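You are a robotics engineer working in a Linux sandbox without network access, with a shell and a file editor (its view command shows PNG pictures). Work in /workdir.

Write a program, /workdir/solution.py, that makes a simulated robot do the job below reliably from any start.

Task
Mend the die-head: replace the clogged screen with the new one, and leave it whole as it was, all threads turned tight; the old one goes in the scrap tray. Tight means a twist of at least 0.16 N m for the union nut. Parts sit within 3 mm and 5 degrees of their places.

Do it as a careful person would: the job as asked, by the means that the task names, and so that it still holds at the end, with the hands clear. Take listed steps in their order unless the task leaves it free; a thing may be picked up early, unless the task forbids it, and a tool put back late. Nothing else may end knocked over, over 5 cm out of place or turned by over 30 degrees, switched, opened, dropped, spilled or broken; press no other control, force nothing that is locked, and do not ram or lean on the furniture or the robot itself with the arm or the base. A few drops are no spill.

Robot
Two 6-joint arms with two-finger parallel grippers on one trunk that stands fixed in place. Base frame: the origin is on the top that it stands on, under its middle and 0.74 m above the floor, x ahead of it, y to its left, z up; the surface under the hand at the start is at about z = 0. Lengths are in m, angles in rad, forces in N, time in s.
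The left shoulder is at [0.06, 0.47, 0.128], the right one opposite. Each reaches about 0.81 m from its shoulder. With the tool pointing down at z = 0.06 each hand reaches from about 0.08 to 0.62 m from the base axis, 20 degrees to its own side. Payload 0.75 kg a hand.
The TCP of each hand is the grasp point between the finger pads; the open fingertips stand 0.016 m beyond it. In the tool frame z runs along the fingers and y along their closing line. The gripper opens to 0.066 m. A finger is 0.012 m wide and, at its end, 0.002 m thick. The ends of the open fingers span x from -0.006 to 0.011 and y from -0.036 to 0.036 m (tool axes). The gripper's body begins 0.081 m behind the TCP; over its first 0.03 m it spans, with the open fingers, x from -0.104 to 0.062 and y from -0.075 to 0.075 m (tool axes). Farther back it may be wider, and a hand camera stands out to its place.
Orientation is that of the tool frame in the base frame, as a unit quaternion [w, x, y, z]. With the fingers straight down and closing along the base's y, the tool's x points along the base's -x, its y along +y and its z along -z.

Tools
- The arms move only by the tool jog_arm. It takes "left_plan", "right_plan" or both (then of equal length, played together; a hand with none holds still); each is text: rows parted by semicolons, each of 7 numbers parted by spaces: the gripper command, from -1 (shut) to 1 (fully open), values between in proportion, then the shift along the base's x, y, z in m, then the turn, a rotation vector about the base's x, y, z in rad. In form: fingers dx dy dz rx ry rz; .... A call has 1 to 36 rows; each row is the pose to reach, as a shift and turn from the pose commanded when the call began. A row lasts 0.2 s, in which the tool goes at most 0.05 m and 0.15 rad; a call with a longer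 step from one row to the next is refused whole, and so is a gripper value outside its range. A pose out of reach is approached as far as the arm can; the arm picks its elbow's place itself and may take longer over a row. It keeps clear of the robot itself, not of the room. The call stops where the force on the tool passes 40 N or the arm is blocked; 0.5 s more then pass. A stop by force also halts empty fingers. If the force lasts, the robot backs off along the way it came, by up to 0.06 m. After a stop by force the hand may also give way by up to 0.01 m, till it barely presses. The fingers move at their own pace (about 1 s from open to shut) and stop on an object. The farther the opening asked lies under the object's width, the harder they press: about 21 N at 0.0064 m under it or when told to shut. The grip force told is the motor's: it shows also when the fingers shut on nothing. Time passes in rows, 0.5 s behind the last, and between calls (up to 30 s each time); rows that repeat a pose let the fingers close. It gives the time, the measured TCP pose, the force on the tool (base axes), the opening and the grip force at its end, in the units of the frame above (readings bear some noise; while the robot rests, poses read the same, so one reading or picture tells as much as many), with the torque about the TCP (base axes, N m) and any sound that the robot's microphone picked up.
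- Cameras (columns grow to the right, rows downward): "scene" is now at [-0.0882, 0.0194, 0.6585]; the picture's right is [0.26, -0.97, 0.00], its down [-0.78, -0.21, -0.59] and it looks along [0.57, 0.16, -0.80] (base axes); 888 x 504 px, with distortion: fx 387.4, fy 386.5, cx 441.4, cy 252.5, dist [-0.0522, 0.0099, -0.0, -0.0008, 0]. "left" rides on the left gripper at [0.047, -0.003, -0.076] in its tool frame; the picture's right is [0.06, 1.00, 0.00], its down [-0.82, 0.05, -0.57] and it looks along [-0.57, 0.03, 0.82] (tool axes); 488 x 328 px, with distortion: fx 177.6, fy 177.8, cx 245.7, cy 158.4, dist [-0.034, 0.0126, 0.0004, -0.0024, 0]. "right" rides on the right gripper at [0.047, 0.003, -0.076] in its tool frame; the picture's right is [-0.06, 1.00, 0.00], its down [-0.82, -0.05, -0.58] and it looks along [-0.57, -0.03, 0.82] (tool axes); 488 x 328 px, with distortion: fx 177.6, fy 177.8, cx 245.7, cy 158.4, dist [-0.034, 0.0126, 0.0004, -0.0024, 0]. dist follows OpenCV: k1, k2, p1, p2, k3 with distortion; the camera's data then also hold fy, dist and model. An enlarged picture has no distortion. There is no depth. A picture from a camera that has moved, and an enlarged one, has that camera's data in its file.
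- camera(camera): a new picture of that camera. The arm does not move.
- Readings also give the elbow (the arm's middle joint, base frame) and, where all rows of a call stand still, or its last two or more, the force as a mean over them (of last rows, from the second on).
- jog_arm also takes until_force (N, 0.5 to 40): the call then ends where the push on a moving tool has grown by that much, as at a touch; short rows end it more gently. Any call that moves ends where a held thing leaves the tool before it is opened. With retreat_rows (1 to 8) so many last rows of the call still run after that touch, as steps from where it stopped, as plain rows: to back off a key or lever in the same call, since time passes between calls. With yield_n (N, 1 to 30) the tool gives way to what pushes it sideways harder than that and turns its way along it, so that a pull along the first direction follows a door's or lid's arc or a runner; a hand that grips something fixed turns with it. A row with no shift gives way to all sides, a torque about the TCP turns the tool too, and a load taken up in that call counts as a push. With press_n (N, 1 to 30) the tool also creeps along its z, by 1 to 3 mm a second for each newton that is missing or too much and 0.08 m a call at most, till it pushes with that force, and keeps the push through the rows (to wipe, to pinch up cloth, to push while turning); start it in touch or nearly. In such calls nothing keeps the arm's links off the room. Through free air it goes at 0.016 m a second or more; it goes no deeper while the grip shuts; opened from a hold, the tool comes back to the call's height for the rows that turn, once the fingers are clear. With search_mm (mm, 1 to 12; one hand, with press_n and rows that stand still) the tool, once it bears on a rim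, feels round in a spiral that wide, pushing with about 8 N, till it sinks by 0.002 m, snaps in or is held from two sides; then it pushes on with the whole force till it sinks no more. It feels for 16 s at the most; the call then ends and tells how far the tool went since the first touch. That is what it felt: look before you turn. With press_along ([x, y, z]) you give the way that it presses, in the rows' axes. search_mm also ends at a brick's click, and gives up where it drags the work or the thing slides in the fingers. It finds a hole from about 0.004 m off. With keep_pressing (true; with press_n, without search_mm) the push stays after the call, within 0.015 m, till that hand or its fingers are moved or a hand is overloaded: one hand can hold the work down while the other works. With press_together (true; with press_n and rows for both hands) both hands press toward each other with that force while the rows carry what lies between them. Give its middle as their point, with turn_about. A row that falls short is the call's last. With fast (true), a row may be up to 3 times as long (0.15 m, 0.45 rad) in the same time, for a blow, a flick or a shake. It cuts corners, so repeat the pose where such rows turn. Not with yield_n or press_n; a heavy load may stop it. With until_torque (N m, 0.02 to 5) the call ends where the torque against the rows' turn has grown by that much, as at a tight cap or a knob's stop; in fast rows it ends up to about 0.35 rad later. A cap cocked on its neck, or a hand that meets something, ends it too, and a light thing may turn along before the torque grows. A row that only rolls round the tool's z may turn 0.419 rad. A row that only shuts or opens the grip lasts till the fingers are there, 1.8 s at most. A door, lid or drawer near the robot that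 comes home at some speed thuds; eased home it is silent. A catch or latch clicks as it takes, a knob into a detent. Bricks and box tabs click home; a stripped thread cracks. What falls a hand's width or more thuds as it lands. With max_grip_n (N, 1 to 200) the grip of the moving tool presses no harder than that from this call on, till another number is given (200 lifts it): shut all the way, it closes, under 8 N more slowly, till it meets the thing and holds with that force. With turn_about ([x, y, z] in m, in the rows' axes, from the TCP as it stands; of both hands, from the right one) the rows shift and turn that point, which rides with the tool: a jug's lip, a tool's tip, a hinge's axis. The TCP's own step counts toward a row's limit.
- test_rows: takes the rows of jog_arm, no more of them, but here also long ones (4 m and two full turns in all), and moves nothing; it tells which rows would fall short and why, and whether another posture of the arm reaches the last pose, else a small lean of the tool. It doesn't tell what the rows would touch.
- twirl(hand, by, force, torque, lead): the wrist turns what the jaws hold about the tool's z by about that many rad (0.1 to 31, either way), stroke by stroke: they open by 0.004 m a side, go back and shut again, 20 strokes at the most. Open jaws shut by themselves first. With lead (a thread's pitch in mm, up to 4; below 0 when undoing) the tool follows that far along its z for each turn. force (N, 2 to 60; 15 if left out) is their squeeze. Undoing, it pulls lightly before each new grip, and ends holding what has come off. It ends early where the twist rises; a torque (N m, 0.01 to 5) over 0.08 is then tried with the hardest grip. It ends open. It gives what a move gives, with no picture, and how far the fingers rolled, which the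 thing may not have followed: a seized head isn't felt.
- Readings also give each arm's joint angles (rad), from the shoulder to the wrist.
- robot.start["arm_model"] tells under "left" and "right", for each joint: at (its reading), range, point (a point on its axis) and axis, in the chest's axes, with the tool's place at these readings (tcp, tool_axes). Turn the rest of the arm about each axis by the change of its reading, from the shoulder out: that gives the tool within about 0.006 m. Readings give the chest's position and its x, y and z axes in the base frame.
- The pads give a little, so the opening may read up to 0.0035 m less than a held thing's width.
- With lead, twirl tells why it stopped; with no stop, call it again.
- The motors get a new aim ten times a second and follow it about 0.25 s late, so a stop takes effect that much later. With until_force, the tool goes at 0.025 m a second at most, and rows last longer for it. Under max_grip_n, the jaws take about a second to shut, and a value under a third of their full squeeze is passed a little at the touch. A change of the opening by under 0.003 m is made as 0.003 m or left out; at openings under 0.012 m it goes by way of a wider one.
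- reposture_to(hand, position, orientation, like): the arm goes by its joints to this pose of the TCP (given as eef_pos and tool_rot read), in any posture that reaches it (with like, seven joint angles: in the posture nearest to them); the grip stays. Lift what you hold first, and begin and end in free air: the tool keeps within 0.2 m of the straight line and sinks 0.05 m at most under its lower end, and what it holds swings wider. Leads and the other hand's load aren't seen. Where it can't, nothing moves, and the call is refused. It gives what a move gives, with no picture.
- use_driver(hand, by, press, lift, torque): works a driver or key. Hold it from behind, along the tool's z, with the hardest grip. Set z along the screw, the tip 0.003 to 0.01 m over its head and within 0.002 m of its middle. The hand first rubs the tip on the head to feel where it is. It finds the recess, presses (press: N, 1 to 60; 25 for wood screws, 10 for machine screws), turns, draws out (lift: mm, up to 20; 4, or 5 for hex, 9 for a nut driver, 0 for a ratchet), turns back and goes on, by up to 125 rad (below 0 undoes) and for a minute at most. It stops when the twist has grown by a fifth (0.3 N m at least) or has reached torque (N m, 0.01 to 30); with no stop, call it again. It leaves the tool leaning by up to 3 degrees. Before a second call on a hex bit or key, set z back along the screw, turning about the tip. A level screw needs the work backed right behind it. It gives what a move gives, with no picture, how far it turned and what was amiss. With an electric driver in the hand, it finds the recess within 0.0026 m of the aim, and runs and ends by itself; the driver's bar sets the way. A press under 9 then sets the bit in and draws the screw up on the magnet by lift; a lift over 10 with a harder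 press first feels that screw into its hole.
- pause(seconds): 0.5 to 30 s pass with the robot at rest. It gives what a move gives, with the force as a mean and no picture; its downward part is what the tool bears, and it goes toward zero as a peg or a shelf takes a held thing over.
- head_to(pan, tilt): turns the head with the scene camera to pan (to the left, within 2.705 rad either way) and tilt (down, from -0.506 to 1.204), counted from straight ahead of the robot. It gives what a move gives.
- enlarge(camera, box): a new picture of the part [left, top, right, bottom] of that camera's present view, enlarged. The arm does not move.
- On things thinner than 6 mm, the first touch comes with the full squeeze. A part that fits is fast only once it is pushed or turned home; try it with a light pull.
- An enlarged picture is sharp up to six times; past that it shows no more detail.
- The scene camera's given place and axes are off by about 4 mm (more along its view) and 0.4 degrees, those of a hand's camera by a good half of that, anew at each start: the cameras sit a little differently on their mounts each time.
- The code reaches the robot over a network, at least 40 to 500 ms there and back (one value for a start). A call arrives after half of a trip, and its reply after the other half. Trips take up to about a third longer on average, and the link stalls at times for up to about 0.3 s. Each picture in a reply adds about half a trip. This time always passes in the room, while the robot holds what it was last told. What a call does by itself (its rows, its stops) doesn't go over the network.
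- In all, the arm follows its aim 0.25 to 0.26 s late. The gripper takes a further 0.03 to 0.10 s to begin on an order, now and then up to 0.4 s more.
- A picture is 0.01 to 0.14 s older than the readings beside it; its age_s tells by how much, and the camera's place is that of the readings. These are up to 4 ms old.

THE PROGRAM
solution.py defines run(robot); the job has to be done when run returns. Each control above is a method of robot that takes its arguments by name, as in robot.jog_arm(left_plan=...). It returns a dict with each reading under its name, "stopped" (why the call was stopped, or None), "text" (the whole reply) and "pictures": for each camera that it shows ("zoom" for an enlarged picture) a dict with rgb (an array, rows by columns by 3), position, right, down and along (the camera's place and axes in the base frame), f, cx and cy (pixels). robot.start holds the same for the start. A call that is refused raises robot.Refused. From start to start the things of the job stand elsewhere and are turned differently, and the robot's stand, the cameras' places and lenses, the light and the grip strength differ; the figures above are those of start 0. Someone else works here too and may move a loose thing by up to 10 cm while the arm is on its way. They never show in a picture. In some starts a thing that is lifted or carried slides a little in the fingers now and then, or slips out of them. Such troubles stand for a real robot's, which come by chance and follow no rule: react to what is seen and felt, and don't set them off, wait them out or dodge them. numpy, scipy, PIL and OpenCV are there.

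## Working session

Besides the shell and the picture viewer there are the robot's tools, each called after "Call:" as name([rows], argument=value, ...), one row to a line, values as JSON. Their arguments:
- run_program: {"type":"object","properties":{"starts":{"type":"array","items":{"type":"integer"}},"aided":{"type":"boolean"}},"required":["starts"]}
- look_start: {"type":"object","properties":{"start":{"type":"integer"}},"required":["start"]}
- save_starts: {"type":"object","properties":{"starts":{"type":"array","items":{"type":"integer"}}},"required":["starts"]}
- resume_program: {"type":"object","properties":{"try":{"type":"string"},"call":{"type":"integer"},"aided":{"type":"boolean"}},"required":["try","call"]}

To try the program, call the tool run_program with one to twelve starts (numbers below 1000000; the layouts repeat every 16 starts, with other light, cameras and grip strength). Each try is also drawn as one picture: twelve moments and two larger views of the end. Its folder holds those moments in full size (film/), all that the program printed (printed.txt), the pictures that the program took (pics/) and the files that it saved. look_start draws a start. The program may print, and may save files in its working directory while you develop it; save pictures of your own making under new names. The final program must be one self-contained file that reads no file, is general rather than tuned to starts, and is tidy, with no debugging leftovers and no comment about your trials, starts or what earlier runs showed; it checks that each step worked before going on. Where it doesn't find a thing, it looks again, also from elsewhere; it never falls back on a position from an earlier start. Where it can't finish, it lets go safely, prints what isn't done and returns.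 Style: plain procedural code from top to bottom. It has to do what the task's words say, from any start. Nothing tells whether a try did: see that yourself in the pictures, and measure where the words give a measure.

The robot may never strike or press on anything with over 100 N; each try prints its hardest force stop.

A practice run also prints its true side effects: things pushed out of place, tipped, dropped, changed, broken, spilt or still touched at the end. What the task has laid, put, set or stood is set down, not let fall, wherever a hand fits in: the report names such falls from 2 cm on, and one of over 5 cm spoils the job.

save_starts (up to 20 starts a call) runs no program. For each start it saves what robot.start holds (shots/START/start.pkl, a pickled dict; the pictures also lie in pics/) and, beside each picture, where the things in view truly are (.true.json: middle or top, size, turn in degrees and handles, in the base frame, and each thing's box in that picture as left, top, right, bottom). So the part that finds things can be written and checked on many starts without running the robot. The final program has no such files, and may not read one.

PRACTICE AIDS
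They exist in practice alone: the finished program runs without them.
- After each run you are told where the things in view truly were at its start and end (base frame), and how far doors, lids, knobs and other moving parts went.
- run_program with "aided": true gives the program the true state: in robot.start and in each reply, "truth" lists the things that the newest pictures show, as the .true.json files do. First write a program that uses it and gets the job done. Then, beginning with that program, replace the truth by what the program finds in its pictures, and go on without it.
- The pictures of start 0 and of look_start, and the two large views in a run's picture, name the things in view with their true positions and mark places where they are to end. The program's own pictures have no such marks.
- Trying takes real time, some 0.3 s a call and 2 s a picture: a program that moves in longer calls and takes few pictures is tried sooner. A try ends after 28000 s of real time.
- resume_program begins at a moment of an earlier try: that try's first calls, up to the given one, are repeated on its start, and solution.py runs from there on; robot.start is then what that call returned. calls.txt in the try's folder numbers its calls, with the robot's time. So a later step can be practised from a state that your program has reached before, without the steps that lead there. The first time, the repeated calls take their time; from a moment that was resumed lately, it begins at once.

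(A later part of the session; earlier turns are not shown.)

```bash
cd /workdir; cat src/h_plan.py
```

```text
# ---------------------------------------------------------------- finding room

def grip_pose(arm, spot, lean=0.0, roll=0.0):
    """The tool's pose with the fingertips at a spot."""
    axes = pointing_down(heading_to(arm, spot) - roll, lean)
    return spot - axes @ PINCH, axes


def carry_pose(arm, foot, roll=0.0):
    """The tool's pose with the held part at a place, and as upright as the hand can lean to make it."""
    axes = pointing_down(heading_to(arm, foot) - roll)
    swing = righting(axes @ arm.hold[1][:, 2])
    axes = turn(swing * UTMOST_LEAN / max(UTMOST_LEAN, norm(swing))) @ axes
    return foot - axes @ arm.hold[0] + sink(arm.held.shape, axes @ arm.hold[1]) * UP, axes


def posts_on(bench, but=None):
    parts = [np.r_[part.place[:2], 0.06, 0.08] if part.astray else np.r_[summit(part), part.shape.profile[0][0]]
             for part in standing(bench) if part is not but]
    boss = [np.r_[bench.stand.place + height * UP, radius] for radius, height in BOSS]
    return np.vstack([MAST, np.pad(bench.leaflet, [(0, 0), (0, 1)]), *boss, *parts])


def room(arm, posts, pose):
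    """How far the arm and what it holds are from the posts, and the arm from being stretched, folded or straight at the wrist."""
    place, axes = pose
    wrist = place - HAND_LENGTH * axes[:, 2]
    span = wrist - arm.shoulder
    hinge = np.cross(UP, span) / norm(span[:2])
    elbow = arm.shoulder + span / 2 + np.cross(span, hinge) * np.sqrt(max(0, LINK ** 2 / (span @ span) - 0.25))
    bend = np.cross(wrist - elbow, axes[:, 2]) @ hinge / LINK
    middles = np.vstack([place + HAND_BALLS[:, :3] @ axes.T, np.linspace(elbow, wrist, 9), np.linspace(elbow, arm.shoulder, 6)])
    radii = np.r_[HAND_BALLS[:, 3], 0.055, [0.035] * 14]
    if arm.held:
        rim = rims(arm.held.shape, (place + axes @ arm.hold[0], axes @ arm.hold[1]))[::2]
        middles, radii = np.vstack([middles, rim]), np.r_[radii, np.zeros(len(rim))]
    beside, above = cdist(middles[:, :2], posts[:, :2]) - posts[:, 3], middles[:, 2:] - posts[:, 2]
    gap = (np.hypot(beside.clip(0), above.clip(0)).min(1) - radii).min()
    from_base = min(norm((place - arm.shoulder)[:2]) - 0.17, norm(span[:2]) - 0.14)
    return min(gap, from_base, 2 * LINK - norm(span), 0.1 * (bend - 0.1))


def needed_heights(arm, posts, poses, enough):
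    """The heights to which the poses have to be raised, in one hump, to have enough room."""
    heights = []
    for place, axes in poses:
        rooms = [room(arm, posts, (place, axes))]
        while rooms[-1] < enough - 0.001 and len(rooms) < 30:
            rooms.append(room(arm, posts, (place + 0.007 * len(rooms) * UP, axes)))
        heights.append(place[2] + 0.007 * np.argmax(rooms - 0.0001 * np.arange(len(rooms))))
    return np.minimum(np.maximum.accumulate(heights), np.maximum.accumulate(heights[::-1])[::-1])


def plan_route(bench, arm, goal):
    """Poses that lead to a goal: with a part in the hand low, over the table, and round things rather than over them."""
    start, posts = tool_pose(arm), np.vstack([posts_on(bench), TABLE])
    count = 2 + int(max(norm(goal[0] - start[0]) / 0.016, norm(turn_between(goal[1], start[1])) / 0.11))
    poses = arc(arm, start, goal, count)[:-1]
    if arm.held:
        poses = [(np.r_[place[:2], min(start[0][2], goal[0][2])], axes) for place, axes in poses]
    enough = np.clip(min(room(arm, posts, start), room(arm, posts, goal)), 0.017, MARGIN)
    aside = np.cross(UP, goal[0] - start[0]) / max(0.2, norm((goal[0] - start[0])[:2]))
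    bulge = np.outer(np.sin(np.pi * np.arange(1, count) / count), aside)
    ramps = 0.018 * abs(np.subtract.outer(np.arange(1, count), np.arange(count + 1)))
    routes = []
    for bow in (0, -0.04, 0.04, -0.08, 0.08, -0.12, 0.12, -0.16, 0.16) if arm.held else (0, -0.06, 0.06):
        route = [(place + bow * out, axes) for (place, axes), out in zip(poses, bulge)]
        heights = (np.r_[start[0][2], needed_heights(arm, posts, route, enough), goal[0][2]] - ramps).max(1)
        route = [(np.r_[place[:2], height], axes) for (place, axes), height in zip(route, heights)]
        least = min(enough, *(room(arm, posts, pose) for pose in route))
        edge = inland(bench, [place for place, _ in route]).min(initial=0.08) if arm.held else 0
        routes.append((least - 0.15 * heights.mean() - 0.2 * bow ** 2 + 0.05 * edge, route))
        routes[-1] += ("bow %.2f top %.0f room %.0f edge %.0f" % (bow, heights.max() * 1000, least * 1000, edge * 1000),)  # DEV
    dbg("travel", arm.hand, goal[0] * 1000, max(routes, key=lambda route: route[0])[2])  # DEV
    return max(routes, key=lambda route: route[0])[1] + [goal]


def ease(arm, posts, shape, foot, roll=0.0):
    """For each of the leans, how easily a part is taken or left at a place."""
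    posts = posts[norm(posts[:, :2] - foot[:2]) > 0.02]
    heights = (shape.grip_height, max(shape.height + HOVER, shape.grip_height + shape.overlap + 0.015))
    rooms = [[room(arm, posts, grip_pose(arm, foot + height * UP, lean, roll)) for height in heights] for lean in LEANS]
    return np.min(rooms, axis=1).clip(None, 0.04) - 0.02 * LEANS - 0.008 * abs(roll)


def meets_rim(bench, arm, part, roll):
    """Whether the fingers, shutting on a part, would cross a tray's rim or the stand's edge."""
    sweep = [[x, y, 0] for x in (-0.007, 0, 0.007) for y in np.linspace(-1, 1, 21) * (part.shape.width / 2 + 0.013)]
    sweep = part.place + sweep @ pointing_down(heading_to(arm, part.place) - roll).T
    low = part.place[2] + part.shape.grip_height < SLAB_HEIGHT + 0.003
    return low and min(abs(beyond_edge(slab, sweep) + TRAY_WALL / 2).min() for slab in bench.slabs) < TRAY_WALL


def pinch_spot(bench, arm, part, lean, roll):
    """Where to take a part: low down, unless the fingers have to stay above a rim."""
    if meets_rim(bench, arm, part, roll):
        return np.r_[part.place[:2], SLAB_HEIGHT + 0.0025 + 0.005 * np.sin(lean)]
    return part.place + part.shape.grip_height * UP


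def ease_of_taking(bench, arm, part):
    """For each of the leans, how easily a part is taken where it stands, and with which roll."""
    posts, rolls = posts_on(bench), np.linspace(-1.5, 1.5, 11)
    table = np.array([ease(arm, posts, part.shape, part.place, roll) - (0.02 + 0.05 * LEANS) * meets_rim(bench, arm, part, roll)
                      for roll in rolls])
    return table.max(0), rolls[table.argmax(0)]


def ease_of_leaving(bench, arm, part, spots):
    """For each of the spots and leans, how easily a part is left there."""
    posts = posts_on(bench, part)
    return np.array([ease(arm, posts, part.shape, spot) for spot in spots]).reshape(-1, len(LEANS))


def away_from_parts(bench, part, spots):
    for other in standing(bench):
        if other is not part:
            spots = spots[norm((spots - other.place)[:, :2]) > 0.11]
    return spots


def table_spots(bench, part):
    """Free places on the bare table."""
    spots = bench.bare[norm(bench.bare - bench.stand.place) > 0.15]
    for slab in bench.slabs:
        spots = spots[beyond_edge(slab, spots) > 0.042]
    for arm in bench.arms:
        spots = spots[norm((spots - arm.shoulder)[:, :2]) > 0.22]
    return away_from_parts(bench, part, spots)


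def parking_spots(bench, part):
    """Free places left of the stand and well within the left arm's reach: first those near it, far from the
    table's edge, and in another direction from the stand than the parts that are parked already."""
    spots = table_spots(bench, part)
    seen = (spots - bench.left.shoulder) @ turn(heading_to(bench.left, bench.stand.place) * UP)
    spots = spots[(norm(seen[:, :2]) < 0.45) & (seen[:, 1] > 0.12) & (spots[:, 0] > 0.1)]
    lanes = spots - bench.stand.place
    cost = norm(lanes) - 2 * inland(bench, spots).clip(None, 0.1)
    for other in standing(bench):
        if other is not part and not other.mounted:
            lane = (other.place - bench.stand.place) * [1, 1, 0]
            cost -= 2 * (norm(np.cross(lanes, lane)) / np.maximum(norm(lanes), norm(lane))).clip(None, 0.06)
    return spots[np.argsort(cost)[:120]]


def scrap_spots(bench, part):
    """Places in the scrap tray, the middle first."""
    inside = np.array([[x, y, TRAY_FLOOR] for x in np.linspace(-0.038, 0.038, 7) for y in np.linspace(-0.058, 0.058, 9)])
    return away_from_parts(bench, part, bench.scrap.place + inside[np.argsort(norm(inside))] @ bench.scrap.axes.T)


def seat_spots(bench, part):
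    return np.array([bench.stand.place + part.seat * UP])


def best_way(bench, arm, part, spots, limits=1.0):
    """The easiest way for an arm to take a part and leave it at one of the spots, the earlier the better."""
    if not len(spots):
        return SimpleNamespace(ease=-1.0)
    taking, rolls = ease_of_taking(bench, arm, part)
    leaving = np.minimum(ease_of_leaving(bench, arm, part, spots).T, limits)
    table = np.minimum(leaving, taking[:, None])
    lean, spot = np.unravel_index((table + 0.3 * leaving - np.linspace(0, 0.005, len(spots))).argmax(), table.shape)
    return SimpleNamespace(arm=arm, lean=LEANS[lean], roll=rolls[lean], spot=spots[spot], ease=table[lean, spot], direct=True)


def way_to_other_hand(bench, part, spots, goal):
    """The easiest way to leave a part at one of the spots where the other arm can take it."""
    giver, taker = sorted(bench.arms, key=lambda arm: -ease_of_taking(bench, arm, part)[0].max())
    detour = norm(spots - part.place) + norm(spots - goal) - norm(goal - part.place)
    spots = spots[(detour < 0.25) & (norm(spots - giver.shoulder) < 0.72) & (norm(spots - taker.shoulder) < 0.72)]
    way = best_way(bench, giver, part, spots, ease_of_leaving(bench, taker, part, spots).max(1))
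    way.direct = False
    return way


def choose_way(bench, part, spots):
    """How to bring a part to one of the spots, or failing that to the arm that reaches them.

    The arms pass a part to each other over the table, and over the scrap tray's floor only
    where they have no room to meet elsewhere."""
    way = max((best_way(bench, arm, part, spots) for arm in bench.arms), key=lambda way: way.ease)
    if way.ease < 0.008 and len(spots):
        by_table, by_tray = (way_to_other_hand(bench, part, common(bench, part), spots[0]) for common in (table_spots, scrap_spots))
        relay = by_table if by_table.ease > by_tray.ease - 0.012 else by_tray
        way = relay if relay.ease > way.ease + 0.005 else way
    if way.ease < -0.01:
        raise Trouble(f"there is no room to move the {part.name}")
    dbg("way", part.name, way.arm.hand, way.lean, way.roll, way.spot * 1000, "ease %.0f" % (way.ease * 1000), way.direct)  # DEV
    return way


def waist_pose(part, axes):
    """The tool's pose with the fingertips just past a part's middle."""
    return waist_of(part.shape, (part.place, part.axes)) + 0.002 * axes[:, 2] - axes @ PINCH, axes


def grip_for_fallen(bench, part):
    """The arm and the tool's axes with which a tilted part is most easily taken and turned towards upright."""
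    posts, axis = posts_on(bench, part), part.axes[:, 2]
    posts = posts[norm(posts[:, :2] - part.place[:2]) > 0.02]
    ways = []
    for arm, step, lean in product(bench.arms, range(16), np.linspace(-UTMOST_LEAN, UTMOST_LEAN, 11)):
        heading = np.arctan2(axis[1], axis[0]) + step * np.pi / 8
        roll = np.angle(np.exp(1j * (heading - heading_to(arm, part.place))))
        axes = pointing_down(heading, lean)
        skew = axes[:, 1] @ axis
        if abs(skew) < 0.2 and abs(roll) < 2:
            pose = waist_pose(part, turn(skew * np.cross(axis, axes[:, 1])) @ axes)
            least = min(MARGIN, *(room(arm, posts, (pose[0] + lift * UP, pose[1])) for lift in (0, 0.06)))
            slant = np.arccos(np.clip(-pose[1][:, 2] @ axis, -1, 1))
            cost = 0.004 * (abs(roll) + abs(lean) + slant) + 0.02 * max(0, slant - UTMOST_LEAN) ** 2
            ways.append(SimpleNamespace(worth=least + min(0, 3 * least - 0.015) - cost, room=least, arm=arm, axes=pose[1]))
    way = max(ways, key=lambda way: way.worth)
    dbg("fallen", part.name, way.arm.hand, "room %.0f" % (way.room * 1000), np.round(way.axes[:, 2] * 100), np.round(way.axes[:, 1] * 100))  # DEV
    if way.room < -0.01:
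        raise Trouble(f"there is no room to pick up the {part.name}")
    return way.arm, way.axes


def nearest_spot(bench, arm):
    """The nearest free place on the table where the arm can leave what it holds, and the roll to do it with."""
    posts, spots = posts_on(bench), table_spots(bench, arm.held)
    cost = norm(spots - from_tool(arm, arm.hold)[0]) + 0.3 * norm(spots - arm.shoulder) - 2 * inland(bench, spots).clip(None, 0.12)
    for enough, spot, roll in product((MARGIN, 0.01), spots[np.argsort(cost)], (0, -0.8, 0.8, -1.5, 1.5)):
        if min(room(arm, posts, carry_pose(arm, spot + lift * UP, roll)) for lift in (0, 0.05)) > enough:
            return spot, roll
    raise Trouble(f"there is no room to put down the {arm.held.name}")
```

```bash
cd /workdir; cat src/i_handle.py
```

```text
# ---------------------------------------------------------------- handling the parts

def travel(bench, arm, goal):
    move(arm, plan_route(bench, arm, goal), free=True)
    if norm(tool_pose(arm)[0] - goal[0]) > 0.025:
        raise Mishap(f"the {arm.hand} hand does not get where it is sent")


def at_rest(arm):
    return norm(tool_pose(arm)[0] - rest_pose(arm)[0]) < 0.03


def withdraw(bench, but=None):
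    """Take the arms out of the way and out of the scene camera's view."""
    for arm in bench.arms:
        if arm is not but and not at_rest(arm):
            travel(bench, arm, rest_pose(arm))


def shift_up(arm, by, step):
    place, axes = tool_pose(arm)
    move(arm, [(place + by * UP, axes)], step)


def relax(arm):
    """Stop pressing, pulling and twisting, and leave the weight of what is held to what it stands on."""
    arm.load = 0.0
    send(arm, line(arm.order, idle_order(arm), 0.01))


def open_for(arm, shape):
    set_fingers(arm, max(shape.width, DISC.width) + 0.016)


def grips(arm, shape):
    return abs(arm.opening + 0.001 - shape.width) < 0.003


def let_go(arm):
    part, arm.held = arm.held, None
    part.place, part.axes = from_tool(arm, arm.hold)[0], LEVEL
    relax(arm)
    open_for(arm, part.shape)
    shift_up(arm, part.shape.height - part.shape.grip_height + 0.008, 0.008)


def sight_closely(bench, arm, part):
    if not sight_part(bench, arm, look(arm), part) and not sight_part(bench, arm, look(arm, None), part):
        raise Mishap(f"the {part.name} is lost from sight")


def aim_at(bench, arm, part, pose, within):
    """Bring the hand to a pose that goes by the part's place, looking at the part anew after each move."""
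    for tries in range(6):
        settle(arm, *pose(), 0.8 * within)
        sight_closely(bench, arm, part)
        miss = pose()[0] - tool_pose(arm)[0]
        dbg("  aim", miss * 1000)  # DEV
        if norm(miss * [1, 1, 0.7]) < within * (1 + tries / 4):
            return
    raise Mishap(f"the hand does not get to the {part.name}")


def hover_over(bench, arm, part, lean, roll):
    """Bring the open hand over a part and find it there."""
    withdraw(bench, but=arm)
    open_for(arm, part.shape)
    for _ in range(3):
        expected = part.place
        travel(bench, arm, grip_pose(arm, summit(part) + HOVER * UP, lean, roll))
        view = look(arm, None)
        if not sight_part(bench, arm, view, part, 0.045) and not sight_part(bench, arm, view, part, 0.12):
            break
        if norm(part.place - expected) < 0.03:
            for slab in bench.slabs:
                if not part.mounted and abs(beyond_edge(slab, part.place)) < 0.06:
                    sight_slab(bench, arm, view, slab, 0.025)
            return
    raise Mishap(f"the {part.name} is not where it was")


def shut_on(arm, part):
    arm.held, arm.hold = part, to_tool(arm, (part.place, part.axes))
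    set_fingers(arm, 0)
    st(arm, "shut"), tr(part.name)  # DEV
    if not grips(arm, part.shape):
        raise Mishap(f"the {part.name} is badly gripped")
    arm.load = part.shape.weight


def take(bench, arm, part, lean, roll):
    """Grip a part that stands upright."""
    hover_over(bench, arm, part, lean, roll)
    eases, rolls = ease_of_taking(bench, arm, part)
    if eases[LEANS == lean][0] < min(0.005, eases.max() - 0.005):
        raise Mishap(f"the {part.name} has to be taken another way")
    roll = rolls[LEANS == lean][0]
    aim_at(bench, arm, part, lambda: grip_pose(arm, summit(part) + 0.006 * UP, lean, roll), 0.0025)
    aim_at(bench, arm, part, lambda: grip_pose(arm, pinch_spot(bench, arm, part, lean, roll), lean, roll), 0.0012)
    shut_on(arm, part)


def take_fallen(bench, part):
    """Grip a part that leans, lies or stands on its head, so that it can be turned up. Gives the arm."""
    arm, axes = grip_for_fallen(bench, part)
    withdraw(bench, but=arm)
    open_for(arm, part.shape)
    travel(bench, arm, (summit(part) + HOVER * UP - axes @ PINCH, axes))
    aim_at(bench, arm, part, lambda: (summit(part) + 0.006 * UP - axes @ PINCH, axes), 0.0025)
    aim_at(bench, arm, part, lambda: waist_pose(part, axes), 0.0015)
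    shut_on(arm, part)
    return arm


def off_axis(bench, arm):
    """Where the held part's foot is from the middle of the stand."""
    view = look(arm)
    sight_held(arm, view)
    if not sight_slab(bench, arm, view, bench.stand) and not sight_slab(bench, arm, look(arm, None), bench.stand, 0.04):
        raise Mishap("the die-head is not where it was")
    dbg("  off axis", (from_tool(arm, arm.hold)[0] - bench.stand.place) * 1000, np.degrees(from_tool(arm, arm.hold)[1][:2, 2])), tr(arm.held.name, "stand")  # DEV
    return from_tool(arm, arm.hold)[0] - bench.stand.place


def hold_on_axis(bench, arm, height, within):
    """Bring the held part's foot to a height on the stand's axis."""
    for tries in range(7):
        settle(arm, *carry_pose(arm, bench.stand.place + height * UP), 0.8 * within)
        if norm((off_axis(bench, arm) - height * UP) * [1, 1, 0.3]) < within * (1 + tries / 6):
            return
    raise Mishap(f"the {arm.held.name} cannot be lined up")


def lift(bench, arm):
    """Lift the held part clear of where it stood."""
    part = arm.held
    if part.mounted:
        for _ in range(2):
            shift_up(arm, 0.008, 0.002)
            if off_axis(bench, arm)[2] > part.place[2] + 0.002:
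                break
        else:
            raise Mishap(f"the {part.name} does not come off")
        for height in np.arange(0.025, part.shape.overlap, 0.025):
            hold_on_axis(bench, arm, part.seat + height, 0.002)
        move(arm, [carry_pose(arm, bench.stand.place + (part.seat + part.shape.overlap + 0.018) * UP)], 0.006)
        part.mounted = False
    else:
        shift_up(arm, 0.026, 0.006)
    sight_held(arm, look(arm))


def touch_down(arm):
    """Lower the hand until it stays behind its aim: what it holds then stands."""
    least_lag = np.inf
    for _ in range(40):
        lag = arm.read_place[2] - arm.order[0][2]
        dbg("  down %.1f" % (lag * 1000), from_tool(arm, arm.hold)[0] * 1000, arm.reply[arm.hand + "_contact_force"])  # DEV
        if lag > least_lag + 0.0025:
            break
        least_lag = min(lag, least_lag + 0.0003)
        send(arm, line(arm.order, (arm.order[0] - 0.003 * UP, arm.order[1]), 0.002))


def set_down(bench, arm, spot, roll=0.0):
    """Stand the held part on the table or in the scrap tray."""
    part, in_tray = arm.held, (spot - bench.scrap.place) @ bench.scrap.axes
    travel(bench, arm, carry_pose(arm, spot + 0.026 * UP, roll))
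    sight_held(arm, look(arm))
    if beyond_edge(bench.scrap, spot) < 0:
        if not sight_slab(bench, arm, look(arm, None), bench.scrap, 0.04):
            raise Mishap("the scrap tray is not where it was")
        spot = bench.scrap.place + bench.scrap.axes @ in_tray
    move(arm, [carry_pose(arm, spot + height * UP, roll) for height in (0.02, 0.004)], 0.005)
    touch_down(arm)
    part.astray = from_tool(arm, arm.hold)[1][2, 2] < np.cos(0.25)
    let_go(arm)
    if not part.astray:
        sight_closely(bench, arm, part)
    tr(part.name)  # DEV
    shift_up(arm, 0.02, 0.01)


def mount(bench, arm):
    """Put the held part in its place on the stand."""
    part = arm.held
    entry = part.seat + part.shape.overlap
    travel(bench, arm, carry_pose(arm, bench.stand.place + (entry + 0.018) * UP))
    off_axis(bench, arm)
    hold_on_axis(bench, arm, entry + 0.012, 0.0025)
    hold_on_axis(bench, arm, entry + 0.004, 0.0009)
    part.mounted = True
    for height in np.arange(entry - 0.017, part.seat + 0.005, -0.021):
        hold_on_axis(bench, arm, height, 0.0012)
    move(arm, [carry_pose(arm, bench.stand.place + (part.seat - 0.003) * UP)], 0.002)
    if off_axis(bench, arm)[2] > part.seat + 0.001:
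        touch_down(arm)
    let_go(arm)
    sight_closely(bench, arm, part)
    tr(part.name, "stand")  # DEV
    if not is_seated(bench, part):
        raise Mishap(f"the {part.name} does not sit in its place")
    shift_up(arm, 0.02, 0.01)


# ---------------------------------------------------------------- finding a part again

def look_down_on(bench, target, height, box):
    """Point an open hand at a place from a height, leaning a little if it can. Gives the arm, if one gets there, and its view."""
    posts, ways = posts_on(bench), []
    for arm, lean in product(sorted(bench.arms, key=at_rest), (0.25, 0.1, 0.4, 0.55, 0, -0.2, -0.4)):
        place, axes = grip_pose(arm, target, lean)
        ways.append((arm, (place + (height - target[2]) * axes[:, 2] / axes[2, 2], axes)))
    arm, pose = max(ways, key=lambda way: min(room(way[0], posts, way[1]), 0.02))
    if room(arm, posts, pose) < 0.005:
        return None, None
    withdraw(bench, but=arm)
    set_fingers(arm, FULL_OPENING)
    travel(bench, arm, pose)
    return arm, look(arm, box)


def inspect(bench, part, about):
    """Look for a part from above a place, and then from close by to see how it lies. Tells whether it was there."""
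    at_stand = norm((about - bench.stand.place)[:2]) < 0.09
    seats = np.arange(part.seat, part.seat + part.shape.overlap + 0.004, 0.018) if at_stand else []
    clear = max(seats, default=0) + max(part.shape.height, part.shape.width) + HOVER
    arm, view = look_down_on(bench, np.r_[about[:2], part.shape.waist], clear, None)
    if arm is None:
        return False
    if at_stand:
        sight_slab(bench, arm, view, bench.stand, 0.03)
    view = past_the_hand(arm, view)
    fits = [rummage(bench, past_the_parts(bench, view), part, np.r_[about[:2], SLAB_HEIGHT / 2], 0.09, 6)]
    fits += [rummage(bench, view, part, bench.stand.place + seat * UP, 0.016, 6) for seat in seats]
    pose, support = max(fits, key=lambda fit: fit[1])
    if support < 0.4:
        return False
    middle, heights = waist_of(part.shape, pose), rims(part.shape, pose)[:, 2]
    if norm((middle - bench.stand.place)[:2]) > 0.08:
        clear = max(heights.max(), part.shape.height, part.shape.width) + MARGIN
    arm, view = look_down_on(bench, middle, clear, CLOSE_UP)
    if arm is None:
        return False
    pose, support = rummage(bench, past_the_hand(arm, view), part, np.r_[middle[:2], max(0, heights.min())], 0.02, 12)
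    if support > 0.5:
        part.place, part.axes = pose
        part.mounted, part.astray = norm((summit(part) - bench.stand.place)[:2]) < 0.02, False
        sight_part(bench, arm, view, part)
    return support > 0.5


def find_again(bench, part):
    """Find a part that has been moved or has fallen: where it was, where the table has changed, and then all around."""
    last = part.place * [1, 1, 0]
    part.place, part.mounted, part.astray = None, False, True
    try:
        if inspect(bench, part, last):
            return
        withdraw(bench)
        around = last + np.vstack([0.04 * spokes(3), 0.14 * spokes(6), 0.26 * spokes(12)])
        for about in sorted(changes(bench), key=lambda place: norm(place - last))[:6] + list(around[inland(bench, around) > 0]):
            if inspect(bench, part, about):
                return
        raise Trouble(f"the {part.name} cannot be found")
    finally:
        if part.place is None:
            part.place = last


def bring(bench, part, spots):
    """Bring a part to one of the spots that a function gives: stood up first and passed from arm to arm if need be."""
    bench.current = part
    for _ in range(8):
        if part.astray:
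            find_again(bench, part)
        if not is_upright(part.axes):
            arm = take_fallen(bench, part)
            lift(bench, arm)
            set_down(bench, arm, *nearest_spot(bench, arm))
            continue
        way = choose_way(bench, part, spots(bench, part))
        take(bench, way.arm, part, way.lean, way.roll)
        lift(bench, way.arm)
        dev_drop(bench, way.arm)  # DEV
        if way.direct and spots is seat_spots:
            mount(bench, way.arm)
        else:
            set_down(bench, way.arm, way.spot)
        if way.direct and not part.astray:
            return
    raise Trouble(f"the {part.name} cannot be brought to its place")
```

```bash
cd /workdir; cat src/j_thread.py src/k_main.py; cat dev/dbg.py; cat dev/load.py dev/n.sh dev/pics.py dev/sub.py
```

```text
# ---------------------------------------------------------------- turning the nut

def come_to_nut(bench, arm):
    bench.current = bench.nut
    lean = LEANS[ease(arm, posts_on(bench), NUT, bench.nut.place).argmax()]
    hover_over(bench, arm, bench.nut, lean, 0)
    aim_at(bench, arm, bench.nut, lambda: grip_pose(arm, bench.nut.place + (NUT.height + 0.008) * UP), 0.002)


def grip_nut(bench, arm, roll):
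    """Wind the wrist to a roll above the nut, and grip the nut from there."""
    nut = bench.nut
    above = nut.place + (NUT.height + 0.005) * UP
    now = np.arctan2(*(pointing_down(heading_to(arm, nut.place)).T @ tool_pose(arm)[1])[1::-1, 0])
    move(arm, [grip_pose(arm, above, 0, each) for each in np.linspace(now, roll, 2 + int(abs(roll - now) / 0.118))], 0.008)
    aim_at(bench, arm, nut, lambda: grip_pose(arm, nut.place + NUT.grip_height * UP, 0, roll), 0.0015)
    set_fingers(arm, 0)
    if not grips(arm, NUT):
        raise Mishap("the union nut is badly gripped")


def turn_nut(bench, arm, angle):
    """Turn the gripped nut, clockwise for an angle above zero. Gives the twist that the wrist reads."""
    (place, axes), middle = tool_pose(arm), bench.stand.place
    shares = np.linspace(0, angle, 2 + int(abs(angle) / 0.118))[1:]
    move(arm, [(middle + turn(-share * UP) @ (place - middle) - share * PITCH / (2 * np.pi) * UP, turn(-share * UP) @ axes)
               for share in shares])
    dbg("turned %.2f" % angle, arm.reply[arm.hand + "_torque"], arm.reply[arm.hand + "_contact_force"], arm.opening)  # DEV
    return arm.reply[arm.hand + "_torque"][2]


def release_nut(bench, arm):
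    """Let the nut go. Gives the height of its foot."""
    relax(arm)
    set_fingers(arm, FULL_OPENING)
    sight_closely(bench, arm, bench.nut)
    dbg("NUT %.2f" % (bench.nut.place[2] * 1000), to_tool(arm, (bench.nut.place + NUT.grip_height * UP, LEVEL))[0] * 1000), tr("nut", "stand")  # DEV
    return bench.nut.place[2]


def leave_nut(bench, arm):
    shift_up(arm, NUT.height - NUT.grip_height + 0.012, 0.008)
    move(arm, [grip_pose(arm, bench.nut.place + (NUT.height + HOVER) * UP, 0.2)])


def unscrew(bench):
    """Turn the nut until it has risen off its thread, and a stroke more."""
    arm = bench.left
    come_to_nut(bench, arm)
    for _ in range(16):
        last = bench.nut.place[2] > NUT_FREE - 0.0006
        grip_nut(bench, arm, STROKE / 2)
        turn_nut(bench, arm, -STROKE)
        release_nut(bench, arm)
        if last:
            return leave_nut(bench, arm)
    raise Mishap("the union nut does not come undone")


def turn_to_stop(bench, arm):
    """Make a stroke in short steps, feeling for the nut's seat. Tells whether the nut is tight."""
    turned, firm = 0.0, 0
    twist = 0.0
    while turned < STROKE:
        step = 0.2 if twist < 0.07 and not firm else 0.05
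        twist = turn_nut(bench, arm, step) - np.median(bench.running_twists or [0.15])
        turned += step
        firm += twist > TIGHT
        if firm >= 4 or twist > 2 * TIGHT:
            return True
    return False


def screw_down(bench):
    """Run the nut down its thread and tighten it."""
    arm = bench.left
    come_to_nut(bench, arm)
    for _ in range(16):
        grip_nut(bench, arm, -STROKE / 2)
        if bench.nut.place[2] > NUT_HOME + 0.0016:
            bench.running_twists.append(turn_nut(bench, arm, STROKE))
            release_nut(bench, arm)
        else:
            tight = turn_to_stop(bench, arm)
            if release_nut(bench, arm) < NUT_HOME + 0.001 and tight:
                return leave_nut(bench, arm)
    raise Mishap("the union nut does not run down its thread")


# ---------------------------------------------------------------- the job

def look_over_bench(bench):
    """Find the stand and the trays, with the head turned another way where one view does not do."""
    for pan, tilt in ((0, 1.15), (0.25, 1.05), (-0.25, 1.05), (0, 0.85)):
        bench.robot.head_to(pan=pan, tilt=tilt)
        view = scene_view(bench.robot)
        if survey(bench, view):
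            if bench.first_view is None:
                bench.first_view, bench.gaze = view, {"pan": pan, "tilt": tilt}
            return True
    return False


def get_ready(bench):
    """Take the arms aside, check the hands' cameras and find the things."""
    for arm in bench.arms:
        move(arm, arc(arm, tool_pose(arm), rest_pose(arm)))
        anchor(arm)
        sight_fingers(arm)
    if not look_over_bench(bench):
        raise Trouble("the die-head and the trays cannot be found")
    if not spot_part(bench, bench.new, bench.spares.place, 0.12):
        bench.new.place, bench.new.astray = bench.spares.place, True


def free_hands(bench):
    """Leave what a hand still holds where it stands safely, and take the arms away."""
    for arm in bench.arms:
        if arm.held and arm.load:
            if not arm.held.mounted:
                spot, roll = nearest_spot(bench, arm)
                travel(bench, arm, carry_pose(arm, spot + 0.03 * UP, roll))
            shift_up(arm, -0.003, 0.002)
            touch_down(arm)
        if arm.held:
            arm.held.astray = True
            let_go(arm)
        if not at_rest(arm):
            relax(arm)
            set_fingers(arm, FULL_OPENING)
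            shift_up(arm, 0.04, 0.008)
            move(arm, plan_route(bench, arm, rest_pose(arm)))
            anchor(arm)


def recover(bench):
    """Clear the hands and find the part that was being worked on, and what it may have knocked off the stand."""
    free_hands(bench)
    look_over_bench(bench)
    suspects = [bench.current]
    if beyond_edge(bench.stand, bench.current.place) < 0:
        suspects += [part for part in reversed(bench.parts) if part.mounted and part is not bench.current]
    for part in suspects:
        find_again(bench, part)
        if part.mounted:
            break


def fetch_new_screen(bench):
    """Fetch the new screen."""
    bring(bench, bench.new, parking_spots)


def take_apart(bench):
    """Take off the union nut, the strand die and the breaker plate."""
    for part in (bench.nut, bench.die, bench.plate):
        if part is bench.nut and is_seated(bench, part):
            unscrew(bench)
        if part.astray or beyond_edge(bench.stand, part.place) < 0.03 or not is_upright(part.axes):
            bring(bench, part, parking_spots)


def scrap_old_screen(bench):
    """Put the clogged screen in the scrap tray."""
    bring(bench, bench.old, scrap_spots)


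def put_together(bench):
    """Put on the new screen, the breaker plate, the strand die and the union nut."""
    for part in (bench.new, bench.plate, bench.die, bench.nut):
        if not is_seated(bench, part):
            bring(bench, part, seat_spots)


def tighten(bench):
    """Tighten the union nut."""
    put_together(bench)
    screw_down(bench)


def check_result(bench):
    """Take the hands away and see that the clogged screen lies in the scrap tray."""
    withdraw(bench)
    look_over_bench(bench)
    if not spot_part(bench, bench.old, bench.scrap.place, 0.12) or beyond_edge(bench.scrap, bench.old.place) > -0.015:
        find_again(bench, bench.old)
        if beyond_edge(bench.scrap, bench.old.place) > -0.015:
            scrap_old_screen(bench)
        withdraw(bench)


def persist(bench, step):
    """Carry out a step, and again after each mishap."""
    for tries in range(10):
        try:
            tries += dev_recovering()  # DEV
            dev_step(bench, step.__name__, tries)  # DEV
            if tries and bench.current:
                recover(bench)
            return step(bench)
        except (Mishap, bench.robot.Refused) as mishap:
            print(f"Mishap: {mishap}")
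            dbg("MISHAP", mishap), tr(bench.current.name if bench.current else "")  # DEV
    raise Trouble("it went wrong too often")


def give_up(bench, trouble, steps):
    print(f"Stopped, because {trouble}. Not done:", *(step.__doc__ for step in steps))
    for _ in range(3):
        try:
            return free_hands(bench)
        except (Mishap, Trouble, bench.robot.Refused) as mishap:
            print(f"Mishap while letting go: {mishap}")


def run(robot):
    bench = make_bench(robot)
    steps = [get_ready, fetch_new_screen, take_apart, scrap_old_screen, put_together, tighten, check_result]
    steps = dev_resume(bench, steps)  # DEV
    for index, step in enumerate(steps):
        try:
            persist(bench, step)
        except Trouble as trouble:
            return give_up(bench, trouble, steps[index:])
    print("The new screen is in, the union nut is tight, and the clogged screen is in the scrap tray.")
import pickle, time, traceback, os
np.set_printoptions(precision=1, suppress=True, linewidth=200)
LOG = []
TRUTH = {}
NOTES = []
CALLS = [0]
RESUME = None
BENCH = [None]
def dbg(*a): NOTES.append('[%d] ' % CALLS[0] + ' '.join(str(x) for x in a))
def save_log():
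    pickle.dump(MOVES, open('moves.pkl', 'wb')); pickle.dump(LOG, open('log.pkl', 'wb')); open('notes.txt', 'w').write('\n'.join(NOTES) + '\n')
NAMES = ('left', 'right', 'stand', 'scrap', 'spares', 'old', 'new', 'plate', 'die', 'nut')
def freeze(b, full=False):
    if b is None: return None
    S = {n: {k: v for k, v in vars(getattr(b, n)).items() if k not in ('robot', 'reply', 'outline', 'shape', 'held', 'tint')} for n in NAMES}
    S['held'] = {a.hand: a.held and a.held.name for a in b.arms}
    S['rest'] = {k: v for k, v in vars(b).items() if k not in NAMES + ('robot', 'arms', 'slabs', 'parts', 'current') and (full or k not in ('bare', 'first_view'))}
    S['current'] = b.current and b.current.name
    return pickle.loads(pickle.dumps(S))
def thaw(b, S):
    for n in NAMES: vars(getattr(b, n)).update(pickle.loads(pickle.dumps(S[n])))
    vars(b).update(S['rest']); b.current = next((p for p in b.parts if p.name == S.get('current')), None)
    for a in b.arms: a.held = next((p for p in b.parts if p.name == S['held'][a.hand]), None)
def small(picture):
    p = dict(picture); p['rgb'] = cv2.imencode('.png', np.asarray(p['rgb'], np.uint8))[1]; return p
def dev_look(arm, picture): LOG.append(dict(call=CALLS[0], pic=small(picture), hand=arm.hand, bench=freeze(BENCH[0]), truth=dict(TRUTH)))
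def dev_scene(picture): LOG.append(dict(call=CALLS[0], pic=small(picture), hand=None, bench=freeze(BENCH[0]), truth=dict(TRUTH)))
def tr(*names):
    if TRUTH: dbg('    truth', [(n, t.get('centre'), t.get('yaw'), t.get('tilt')) for n, t in TRUTH.items() if any(k in n for k in names)])
def st(arm, tag):
    r = arm.reply; h = arm.hand
    dbg(tag, 't', r['t'], 'p', tool_pose(arm)[0] * 1e3, 'F', r[h + '_contact_force'], 'open', arm.opening, r[h + '_gripper_force'])
class Spy:
    def __init__(s, robot):
        s.robot = robot; s.start = robot.start; s.Refused = robot.Refused; s.t = 0
        for t in robot.start.get('truth') or []: TRUTH[t['name']] = t
        if RESUME: s.start = pickle.load(open(os.path.dirname(RESUME) + '/first.pkl', 'rb'))
        pickle.dump(dict(s.start), open('first.pkl', 'wb'))
    def __getattr__(s, name):
        def call(**k):
            CALLS[0] += 1
            r = getattr(s.robot, name)(**k); s.t = r.get('t', s.t)
            for t in r.get('truth') or []: TRUTH[t['name']] = t
            odd = [l for l in r['text'].split('\n') if 'sound' in l.lower() or 'heard' in l.lower()]
            if r.get('stopped') or odd: dbg('!!', name, r.get('stopped'), odd)
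            return r
        return call
RECOVERING = [0]
def dev_recovering():
    r, RECOVERING[0] = RECOVERING[0], 0
    return r
def dev_resume(bench, steps):
    BENCH[0] = bench
    if not RESUME: return dev_steps(steps)
    words, RECOVERING[0], CALLS[0], S, DROPS[:] = pickle.load(open(RESUME, 'rb')); thaw(bench, S); r = bench.robot.pause(seconds=.5)
    for a in bench.arms: take_readings(a, r)
    return dev_steps(steps[[s.__name__ for s in steps].index(words):])
def dev_steps(steps): return steps
def dev_step(bench, words, tries):
    dbg('=====', words, tries, 't', bench.robot.t); pickle.dump((words, tries, CALLS[0], freeze(bench, True), list(DROPS)), open('at%d.pkl' % CALLS[0], 'wb'))
DROPS = []   # injected drops: (name, extra height, extra lean, roll)
def dev_drop(bench, arm):
    for d in DROPS:
        if d[0] in arm.held.name:
            DROPS.remove(d); spot = nearest_spot(bench, arm)[0]; dbg('DROP', d)
            travel(bench, arm, grip_pose(arm, spot + (arm.held.shape.grip_height + d[1]) * UP, d[2], d[3]))
            part, arm.held = arm.held, None; set_fingers(arm, 1); arm.held = part; arm.load = 0; raise Mishap('injected drop')
SLIP = dict(carry=0, axis=0, seed=0, most=6)
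true_travel, true_hold = travel, hold_on_axis
def dev_rng(arm):
    return np.random.default_rng([SLIP['seed'], CALLS[0], int(abs(arm.q[0]) * 1e5)])
def dev_release(arm, poses):
    SLIP['most'] -= 1; part, arm.held = arm.held, None; arm.load = 0
    dbg('INJECT', part.name, from_tool(arm, arm.hold)[0] * 1000)
    arm.grip = min(1, 2 * (part.shape.width + .008) / FULL_OPENING - 1)
    move(arm, poses); arm.held = part; raise Mishap('injected ' + part.name)
def travel(bench, arm, goal):
    rng = dev_rng(arm)
    if arm.held and SLIP['most'] and rng.random() < SLIP['carry']:
        route = plan_route(bench, arm, goal); k = int(rng.integers(1, len(route)))
        move(arm, route[:k]); dev_release(arm, (route[k:] + [goal] * 4)[:4])
    true_travel(bench, arm, goal)
def hold_on_axis(bench, arm, height, within):
    if SLIP['most'] and dev_rng(arm).random() < SLIP['axis']: dev_release(arm, [tool_pose(arm)] * 4)
    true_hold(bench, arm, height, within)
MOVES = []
def dev_move(arm, *a): MOVES.append((CALLS[0], arm.hand, arm.q, arm.load, norm((arm.read_place - arm.shoulder)[:2]), arm.stickiness) + a)
true_run = run
def run(robot):
    robot = Spy(robot)
    try: true_run(robot); print('ENDED', CALLS[0], 't', robot.t)
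    except Exception as e:
        dbg(traceback.format_exc()); print('CRASH', CALLS[0], repr(e))
    finally: save_log()
import sys,glob,pickle; sys.path.insert(0,'dev')
for f in sorted(glob.glob('src/*.py')): exec(open(f).read())
exec(open('dev/dbg.py').read())
from sheet import sheet
def fake(n):
    return SimpleNamespace(start=pickle.load(open(f'shots/{n}/start.pkl','rb')))
def oldview(l,hidef=True):
    pic=l['pic']; v=make_view(pic,pic['position'],camera_axes(pic))
    if hidef and l['tag']!='scene': hide_fingers(v,SimpleNamespace(opening=l['opening']),l['tool'])
    return v
def overlay(v,items,s=2,mask=True):
    im=v.rgb.copy()
    if mask: im[v.usable==0,2]+=35
    im=cv2.resize(np.clip(im,0,255).astype(np.uint8),None,fx=s,fy=s,interpolation=cv2.INTER_CUBIC)
    for (outline,(p,R)),col in zip(items,((255,0,0),(0,255,0),(255,255,0),(255,0,255),(0,255,255))*4):
        for u,w in project(v,p+outline((v.eye-p)@R)[:,:3]@R.T):
            if abs(u)<3000 and abs(w)<3000: cv2.circle(im,(int(((u+.5)*s-.5)*16),int(((w+.5)*s-.5)*16)),18,col,-1,cv2.LINE_AA,4)
    return im
import json
def truth(n):
    T={}
    for f in glob.glob(f'shots/{n}/pics/*.true.json'):
        d=json.load(open(f)); d=d if isinstance(d,list) else d.get('things',d)
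        for t in d:
            if 'centre' in t: T[t['name']]=t
    return T
SHOTS=sorted(int(f.split('/')[1]) for f in glob.glob('shots/*'))
def surveys():
    return {int(f.split('start')[1].split('/')[0]):pickle.load(open(f,'rb')) for f in sorted(glob.glob('runs/019*/out.pkl')+glob.glob('runs/020*/out.pkl'))}
def sview(pic): return make_view(pic,np.array(pic['position']),camera_axes(pic))
def hview(l): return make_view(l['pic'],l['arm'].eye,l['arm'].eye_axes)
def logs(r): return pickle.load(open(f'runs/{r}/log.pkl','rb'))
def pic(l):
    p=dict(l['pic']); p['rgb']=cv2.imdecode(p['rgb'],1); return p
def replay(r,l):
    "bench, arm, view of a log entry"
    b=make_bench(SimpleNamespace(start=pickle.load(open(f'runs/{r}/first.pkl','rb')))); thaw(b,l['bench']); p=pic(l)
    if not l['hand']: return b,None,sview(p)
    a=getattr(b,l['hand']); return b,a,make_view(p,a.eye,a.eye_axes)
def tagged(l):
    im=pic(l)['rgb'].copy(); cv2.putText(im,str(l['call']),(5,20),0,.7,(0,0,255),2); return im
#!/bin/bash
# n.sh run from to [all]
f=/workdir/runs/$1/notes.txt
awk -F'[][]' -v a=$2 -v b=$3 '$2>=a && $2<=b' $f | { if [ -z "$4" ]; then grep -v " settle \| scene \| slab "; else cat; fi; } | sed 's/array(//g; s/  */ /g; s/\[ /[/g' | cut -c1-180
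# usage: pics.py run:from:to ...
exec(open('dev/load.py').read())
ims=[]
for a in sys.argv[1:]:
    r,lo,hi=a.split(':'); ims+=[tagged(l) for l in logs(r) if int(lo)<=l['call']<=int(hi)]
sheet(ims,'my/a.png',min(len(ims),3 if len(ims)<10 else 4),440 if len(ims)<10 else 350)
def sub(f,a,b):
    f='/workdir/'+f; s=open(f).read(); assert s.count(a)==1,(f,a,s.count(a)); open(f,'w').write(s.replace(a,b))
def between(f,a,b,new):
    f='/workdir/'+f; s=open(f).read(); i=s.index(a); j=s.index(b,i) if b else len(s); open(f,'w').write(s[:i]+new+s[j:])
```

```bash
cd /workdir; grep -n "MISHAP\|INJECT\|=====" runs/027_start12/notes.txt | cut -c1-150; dev/n.sh 027_start12 320 445 | head -120
```

```text
1:[0] ===== get_ready 0 t 0
8:[10] ===== fetch_new_screen 0 t 12.9
54:[52] INJECT new screen [398.8 -44.9  28.7]
55:[53] MISHAP injected new screen
57:[53] ===== fetch_new_screen 1 t 84.2
81:[80] INJECT new screen [464.3 357.7  27.9]
82:[81] MISHAP injected new screen
84:[81] ===== fetch_new_screen 2 t 163.8
109:[109] INJECT new screen [486.5 405.9  26.6]
110:[110] MISHAP injected new screen
112:[110] ===== fetch_new_screen 3 t 231.5
153:[155] ===== take_apart 0 t 312.5
272:[248] INJECT union nut [397.1 411.5  26.8]
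273:[249] MISHAP injected union nut
275:[249] ===== take_apart 1 t 508.8
313:[284] INJECT strand die [498.8 274.8  96.4]
314:[285] MISHAP injected strand die
316:[285] ===== take_apart 2 t 575.5
387:[342] MISHAP the strand die is lost from sight
389:[342] ===== take_apart 3 t 787.6
413:[365] INJECT strand die [548.2 370.4  39.6]
414:[366] MISHAP injected strand die
416:[366] ===== take_apart 4 t 858.6
436:[389] MISHAP the strand die is badly gripped
438:[389] ===== take_apart 5 t 927.7
458:[412] MISHAP the strand die is badly gripped
460:[412] ===== take_apart 6 t 994.6
494:[443] MISHAP the strand die is lost from sight
496:[443] ===== take_apart 7 t 1095.9
[320] travel left [507.2 248.6 139.6] bow 0.00 top 141 room 25 edge 0
[322] rummage breaker plate [529.7 237.4 3.4] ([546.3, 215.3, 29.4]), [-47., 72., -52.])) 0.54
[322] part breaker plate [544. 214.4 36.1] [-26.8 41.1] rise 5.6 [-0. 0.2 0. ] 0.52
[323] travel left [472.7 267.1 123.6] bow 0.00 top 140 room 25 edge 0
[325] rummage clogged screen [495.2 256.1 6. ] ([446.9, 339.2, 23.6]), [54., -84., -2.])) 0.78
[325] rummage clogged screen [494.1 256.9 34. ] ([503.4, 251.7, 40.4]), [-24., 14., 96.])) 0.5
[326] travel left [440.8 336.1 84. ] bow 0.00 top 114 room 25 edge 0
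[328] rummage clogged screen [451.2 332.4 4.4] ([450. , 352. , 21.5]), [51., -68., 52.])) 0.51
[328] part clogged screen [442.2 348.3 16. ] [29.4 -39.2] rise -8.1 [0. 0.2 0. ] 0.53
[328] fallen strand die left room -1 [-34. -22. -91.] [-54. 84. -0.]
[329] travel left [530.2 283.3 99. ] bow 0.00 top 97 room 23 edge 0
[332] part strand die [537.1 295.5 33.4] [-45.2 -30.5] rise -4.7 [0. 0.2 0. ] 0.4
[332] aim [-1.4 5.4 -1. ]
[335] part strand die [540.3 291.8 33.2] [-45. -31.7] rise -3.8 [0. 0.2 0. ] 0.41
[335] aim [3.2 -5.4 2.1]
[337] part strand die [540.4 288.4 32.5] [-47.5 -30.7] rise -1.9 [0. 0.2 0. ] 0.63
[337] aim [-1.6 -2.6 -0.9]
[339] part strand die [543.2 282. 32.4] [-47.2 -31.2] rise -4.4 [0. 0.2 0. ] 0.39
[339] aim [3.9 -6.7 2.9]
[341] no part strand die 0.4569686037417324
[342] no part strand die 0.4215903068837748
[342] MISHAP the strand die is lost from sight
[342] truth [('strand die', [0.516, 0.354, 0.022], 142.0, 76)]
[342] ===== take_apart 3 t 787.6
[345] travel left [308.3 546.8 220. ] bow 0.00 top 214 room 17 edge 0
[350] travel left [516.3 292.4 151.6] bow 0.00 top 211 room 25 edge 0
[352] rummage strand die [543.2 282. 6. ] ([524.6, 368.4, 14.7]), [-49., -85., 17.])) 0.68
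[352] rummage strand die [494.3 256.8 66. ] ([513.8, 230. , 91.6]), [-45., 69., -57.])) 0.55
[353] travel left [504.2 353.1 76.8] bow 0.00 top 146 room 25 edge 0
[355] rummage strand die [514.3 350.5 0. ] ([524.9, 367.4, 17.2]), [-49., -84., 24.])) 0.72
[355] part strand die [525. 367.3 18.3] [-28.2 -48. ] rise 1.1 [0. 0.1 0. ] 0.73
[355] fallen strand die left room 14 [-0. 0. -100.] [-86. 51. 0.]
[356] travel left [516.8 353.5 90.3] bow 0.00 top 89 room 25 edge 0
[359] part strand die [523.8 367.7 18.3] [-27.7 -48.3] rise 2.1 [0. 0.1 0. ] 0.82
[359] aim [-0.3 -0.5 -0.7]
[361] part strand die [523.9 367.8 18.3] [-27.7 -48.3] rise 1.5 [0. 0.1 0. ] 0.83
[361] aim [1. -0.5 0.4]
[362] shut t 853.7 p [513.8 354.3 35.2] F [1.1, 0.9, 3.3] open 0.019 33.2
[362] truth [('strand die', [0.514, 0.355, 0.022], 143.0, 76)]
[364] held [-16.7 0.3 17.2] [55.6 -0. ] 0.65 0.019
[364] travel left [594.9 368.3 61. ] bow 0.00 top 61 room 19 edge 80
[365] INJECT strand die [548.2 370.4 39.6]
[366] MISHAP injected strand die
[366] truth [('strand die', [0.559, 0.317, 0.015], -82.0, 116)]
[366] ===== take_apart 4 t 858.6
[372] travel left [308.3 546.8 220. ] bow 0.00 top 216 room 25 edge 0
[377] travel left [572.9 374.6 85.6] bow 0.00 top 213 room 25 edge 0
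[379] rummage strand die [584.8 372.4 6. ] ([574.6, 321.2, 22.7]), [-82., -34., -45.])) 0.7
[380] travel left [544.9 317.9 81.1] bow 0.00 top 85 room 25 edge 0
[382] rummage strand die [557.2 314. 0.4] ([573.7, 321.4, 24.8]), [-81., -34., -48.])) 0.55
[382] part strand die [574.3 321.3 22.8] [-46.9 -19.3] rise 1.0 [0. 0.1 0. ] 0.61
[382] fallen strand die left room 19 [13. 5. -99.] [-38. 92. -0.]
[383] travel left [559. 315. 91.1] bow 0.00 top 90 room 25 edge 0
[386] part strand die [574. 320.5 23. ] [-46.6 -19.2] rise 0.9 [0. 0.1 0. ] 0.57
[386] aim [0.4 -0.4 -0.5]
[388] part strand die [573.6 321. 22.2] [-47.5 -19.7] rise 1.2 [0. 0.1 0. ] 0.77
[388] aim [-1.1 0.5 -0.2]
[389] shut t 927.7 p [559.1 314.6 26.4] F [-6.0, 2.4, 1.2] open 0.0357 32.9
[389] truth [('strand die', [0.559, 0.316, 0.015], -82.0, 116)]
[389] MISHAP the strand die is badly gripped
[389] truth [('strand die', [0.559, 0.316, 0.015], -82.0, 116)]
[389] ===== take_apart 5 t 927.7
[395] travel left [308.3 546.8 220. ] bow 0.00 top 215 room 17 edge 0
[400] travel left [561.6 324.9 85.6] bow 0.00 top 213 room 25 edge 0
[402] rummage strand die [573.2 321.5 6. ] ([526.3, 291.2, 27.1]), [84., 54., 3.])) 0.61
[403] travel left [534.3 305.9 85.6] bow 0.00 top 85 room 25 edge 0
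[405] rummage strand die [544. 302.5 8.3] ([566.8, 330. , 25.7]), [-71., -51., -48.])) 0.57
[405] part strand die [567.9 329.8 22.9] [-41.6 -28.8] rise 0.4 [0. 0.1 0. ] 0.57
[405] fallen strand die left room 22 [23. 16. -96.] [-57. 82. -0.]
[406] travel left [552.4 319.1 91.2] bow 0.00 top 91 room 25 edge 0
[409] part strand die [568.5 328.7 22.1] [-42.5 -29.2] rise 1.4 [0. 0.1 0. ] 0.72
[409] aim [0.5 -0.3 -1.8]
[411] part strand die [567.8 329.1 21.9] [-42.6 -29.3] rise 1.4 [0. 0.1 0. ] 0.73
[411] aim [-0.3 0.5 0.9]
[412] shut t 994.6 p [553.1 319.2 25.3] F [4.4, -1.7, 5.4] open 0.0348 33.2
[412] truth [('strand die', [0.555, 0.322, 0.015], -90.0, 115)]
[412] MISHAP the strand die is badly gripped
[412] truth [('strand die', [0.555, 0.322, 0.015], -90.0, 115)]
[412] ===== take_apart 6 t 994.6
[418] travel left [308.3 546.8 220. ] bow 0.00 top 215 room 17 edge 0
[423] travel left [556.5 333.7 85.6] bow 0.00 top 213 room 25 edge 0
[425] rummage strand die [568.1 330.5 6. ] ([534.6, 278.1, 28.4]), [84., 54., 2.])) 0.63
[426] travel left [542.9 292.9 85.6] bow 0.00 top 87 room 24 edge 0
[428] rummage strand die [552.3 289.4 9.5] ([536.3, 319.2, 35.2]), [56., -59., -58.])) 0.31
[428] travel left [308.3 546.8 220. ] bow 0.00 top 215 room 25 edge 0
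[431] changes [[518.1 287.5 12. ]
[432] travel left [491.3 298.2 151.6] bow 0.00 top 216 room 25 edge 0
[434] rummage strand die [518.1 287.5 6. ] ([536.1, 287.7, 33.3]), [-77., -50., -40.])) 0.72
[434] rummage strand die [494.4 256.5 66. ] ([491.2, 258.1, 58.6]), [-7., 9., 99.])) 0.48
[435] travel left [494.2 288. 151.6] bow 0.00 top 151 room 25 edge 0
[437] rummage strand die [520. 277.2 11.4] ([534.8, 289.7, 33.4]), [-77., -50., -39.])) 0.69
[437] part strand die [530.5 294.1 33.8] [-44.3 -28.8] rise -2.8 [-0. 0.2 0. ] 0.55
[437] fallen strand die left room 4 [-45. -29. -85.] [-55. 84. -0.]
[438] travel left [524.5 290.2 97.6] bow 0.00 top 146 room 22 edge 0
[442] no part strand die 0.20696256830214946
[443] no part strand die 0.27490081087579116
[443] MISHAP the strand die is lost from sight
[443] truth [('strand die', [0.555, 0.322, 0.015], -95.0, 116)]
[443] ===== take_apart 7 t 1095.9
```

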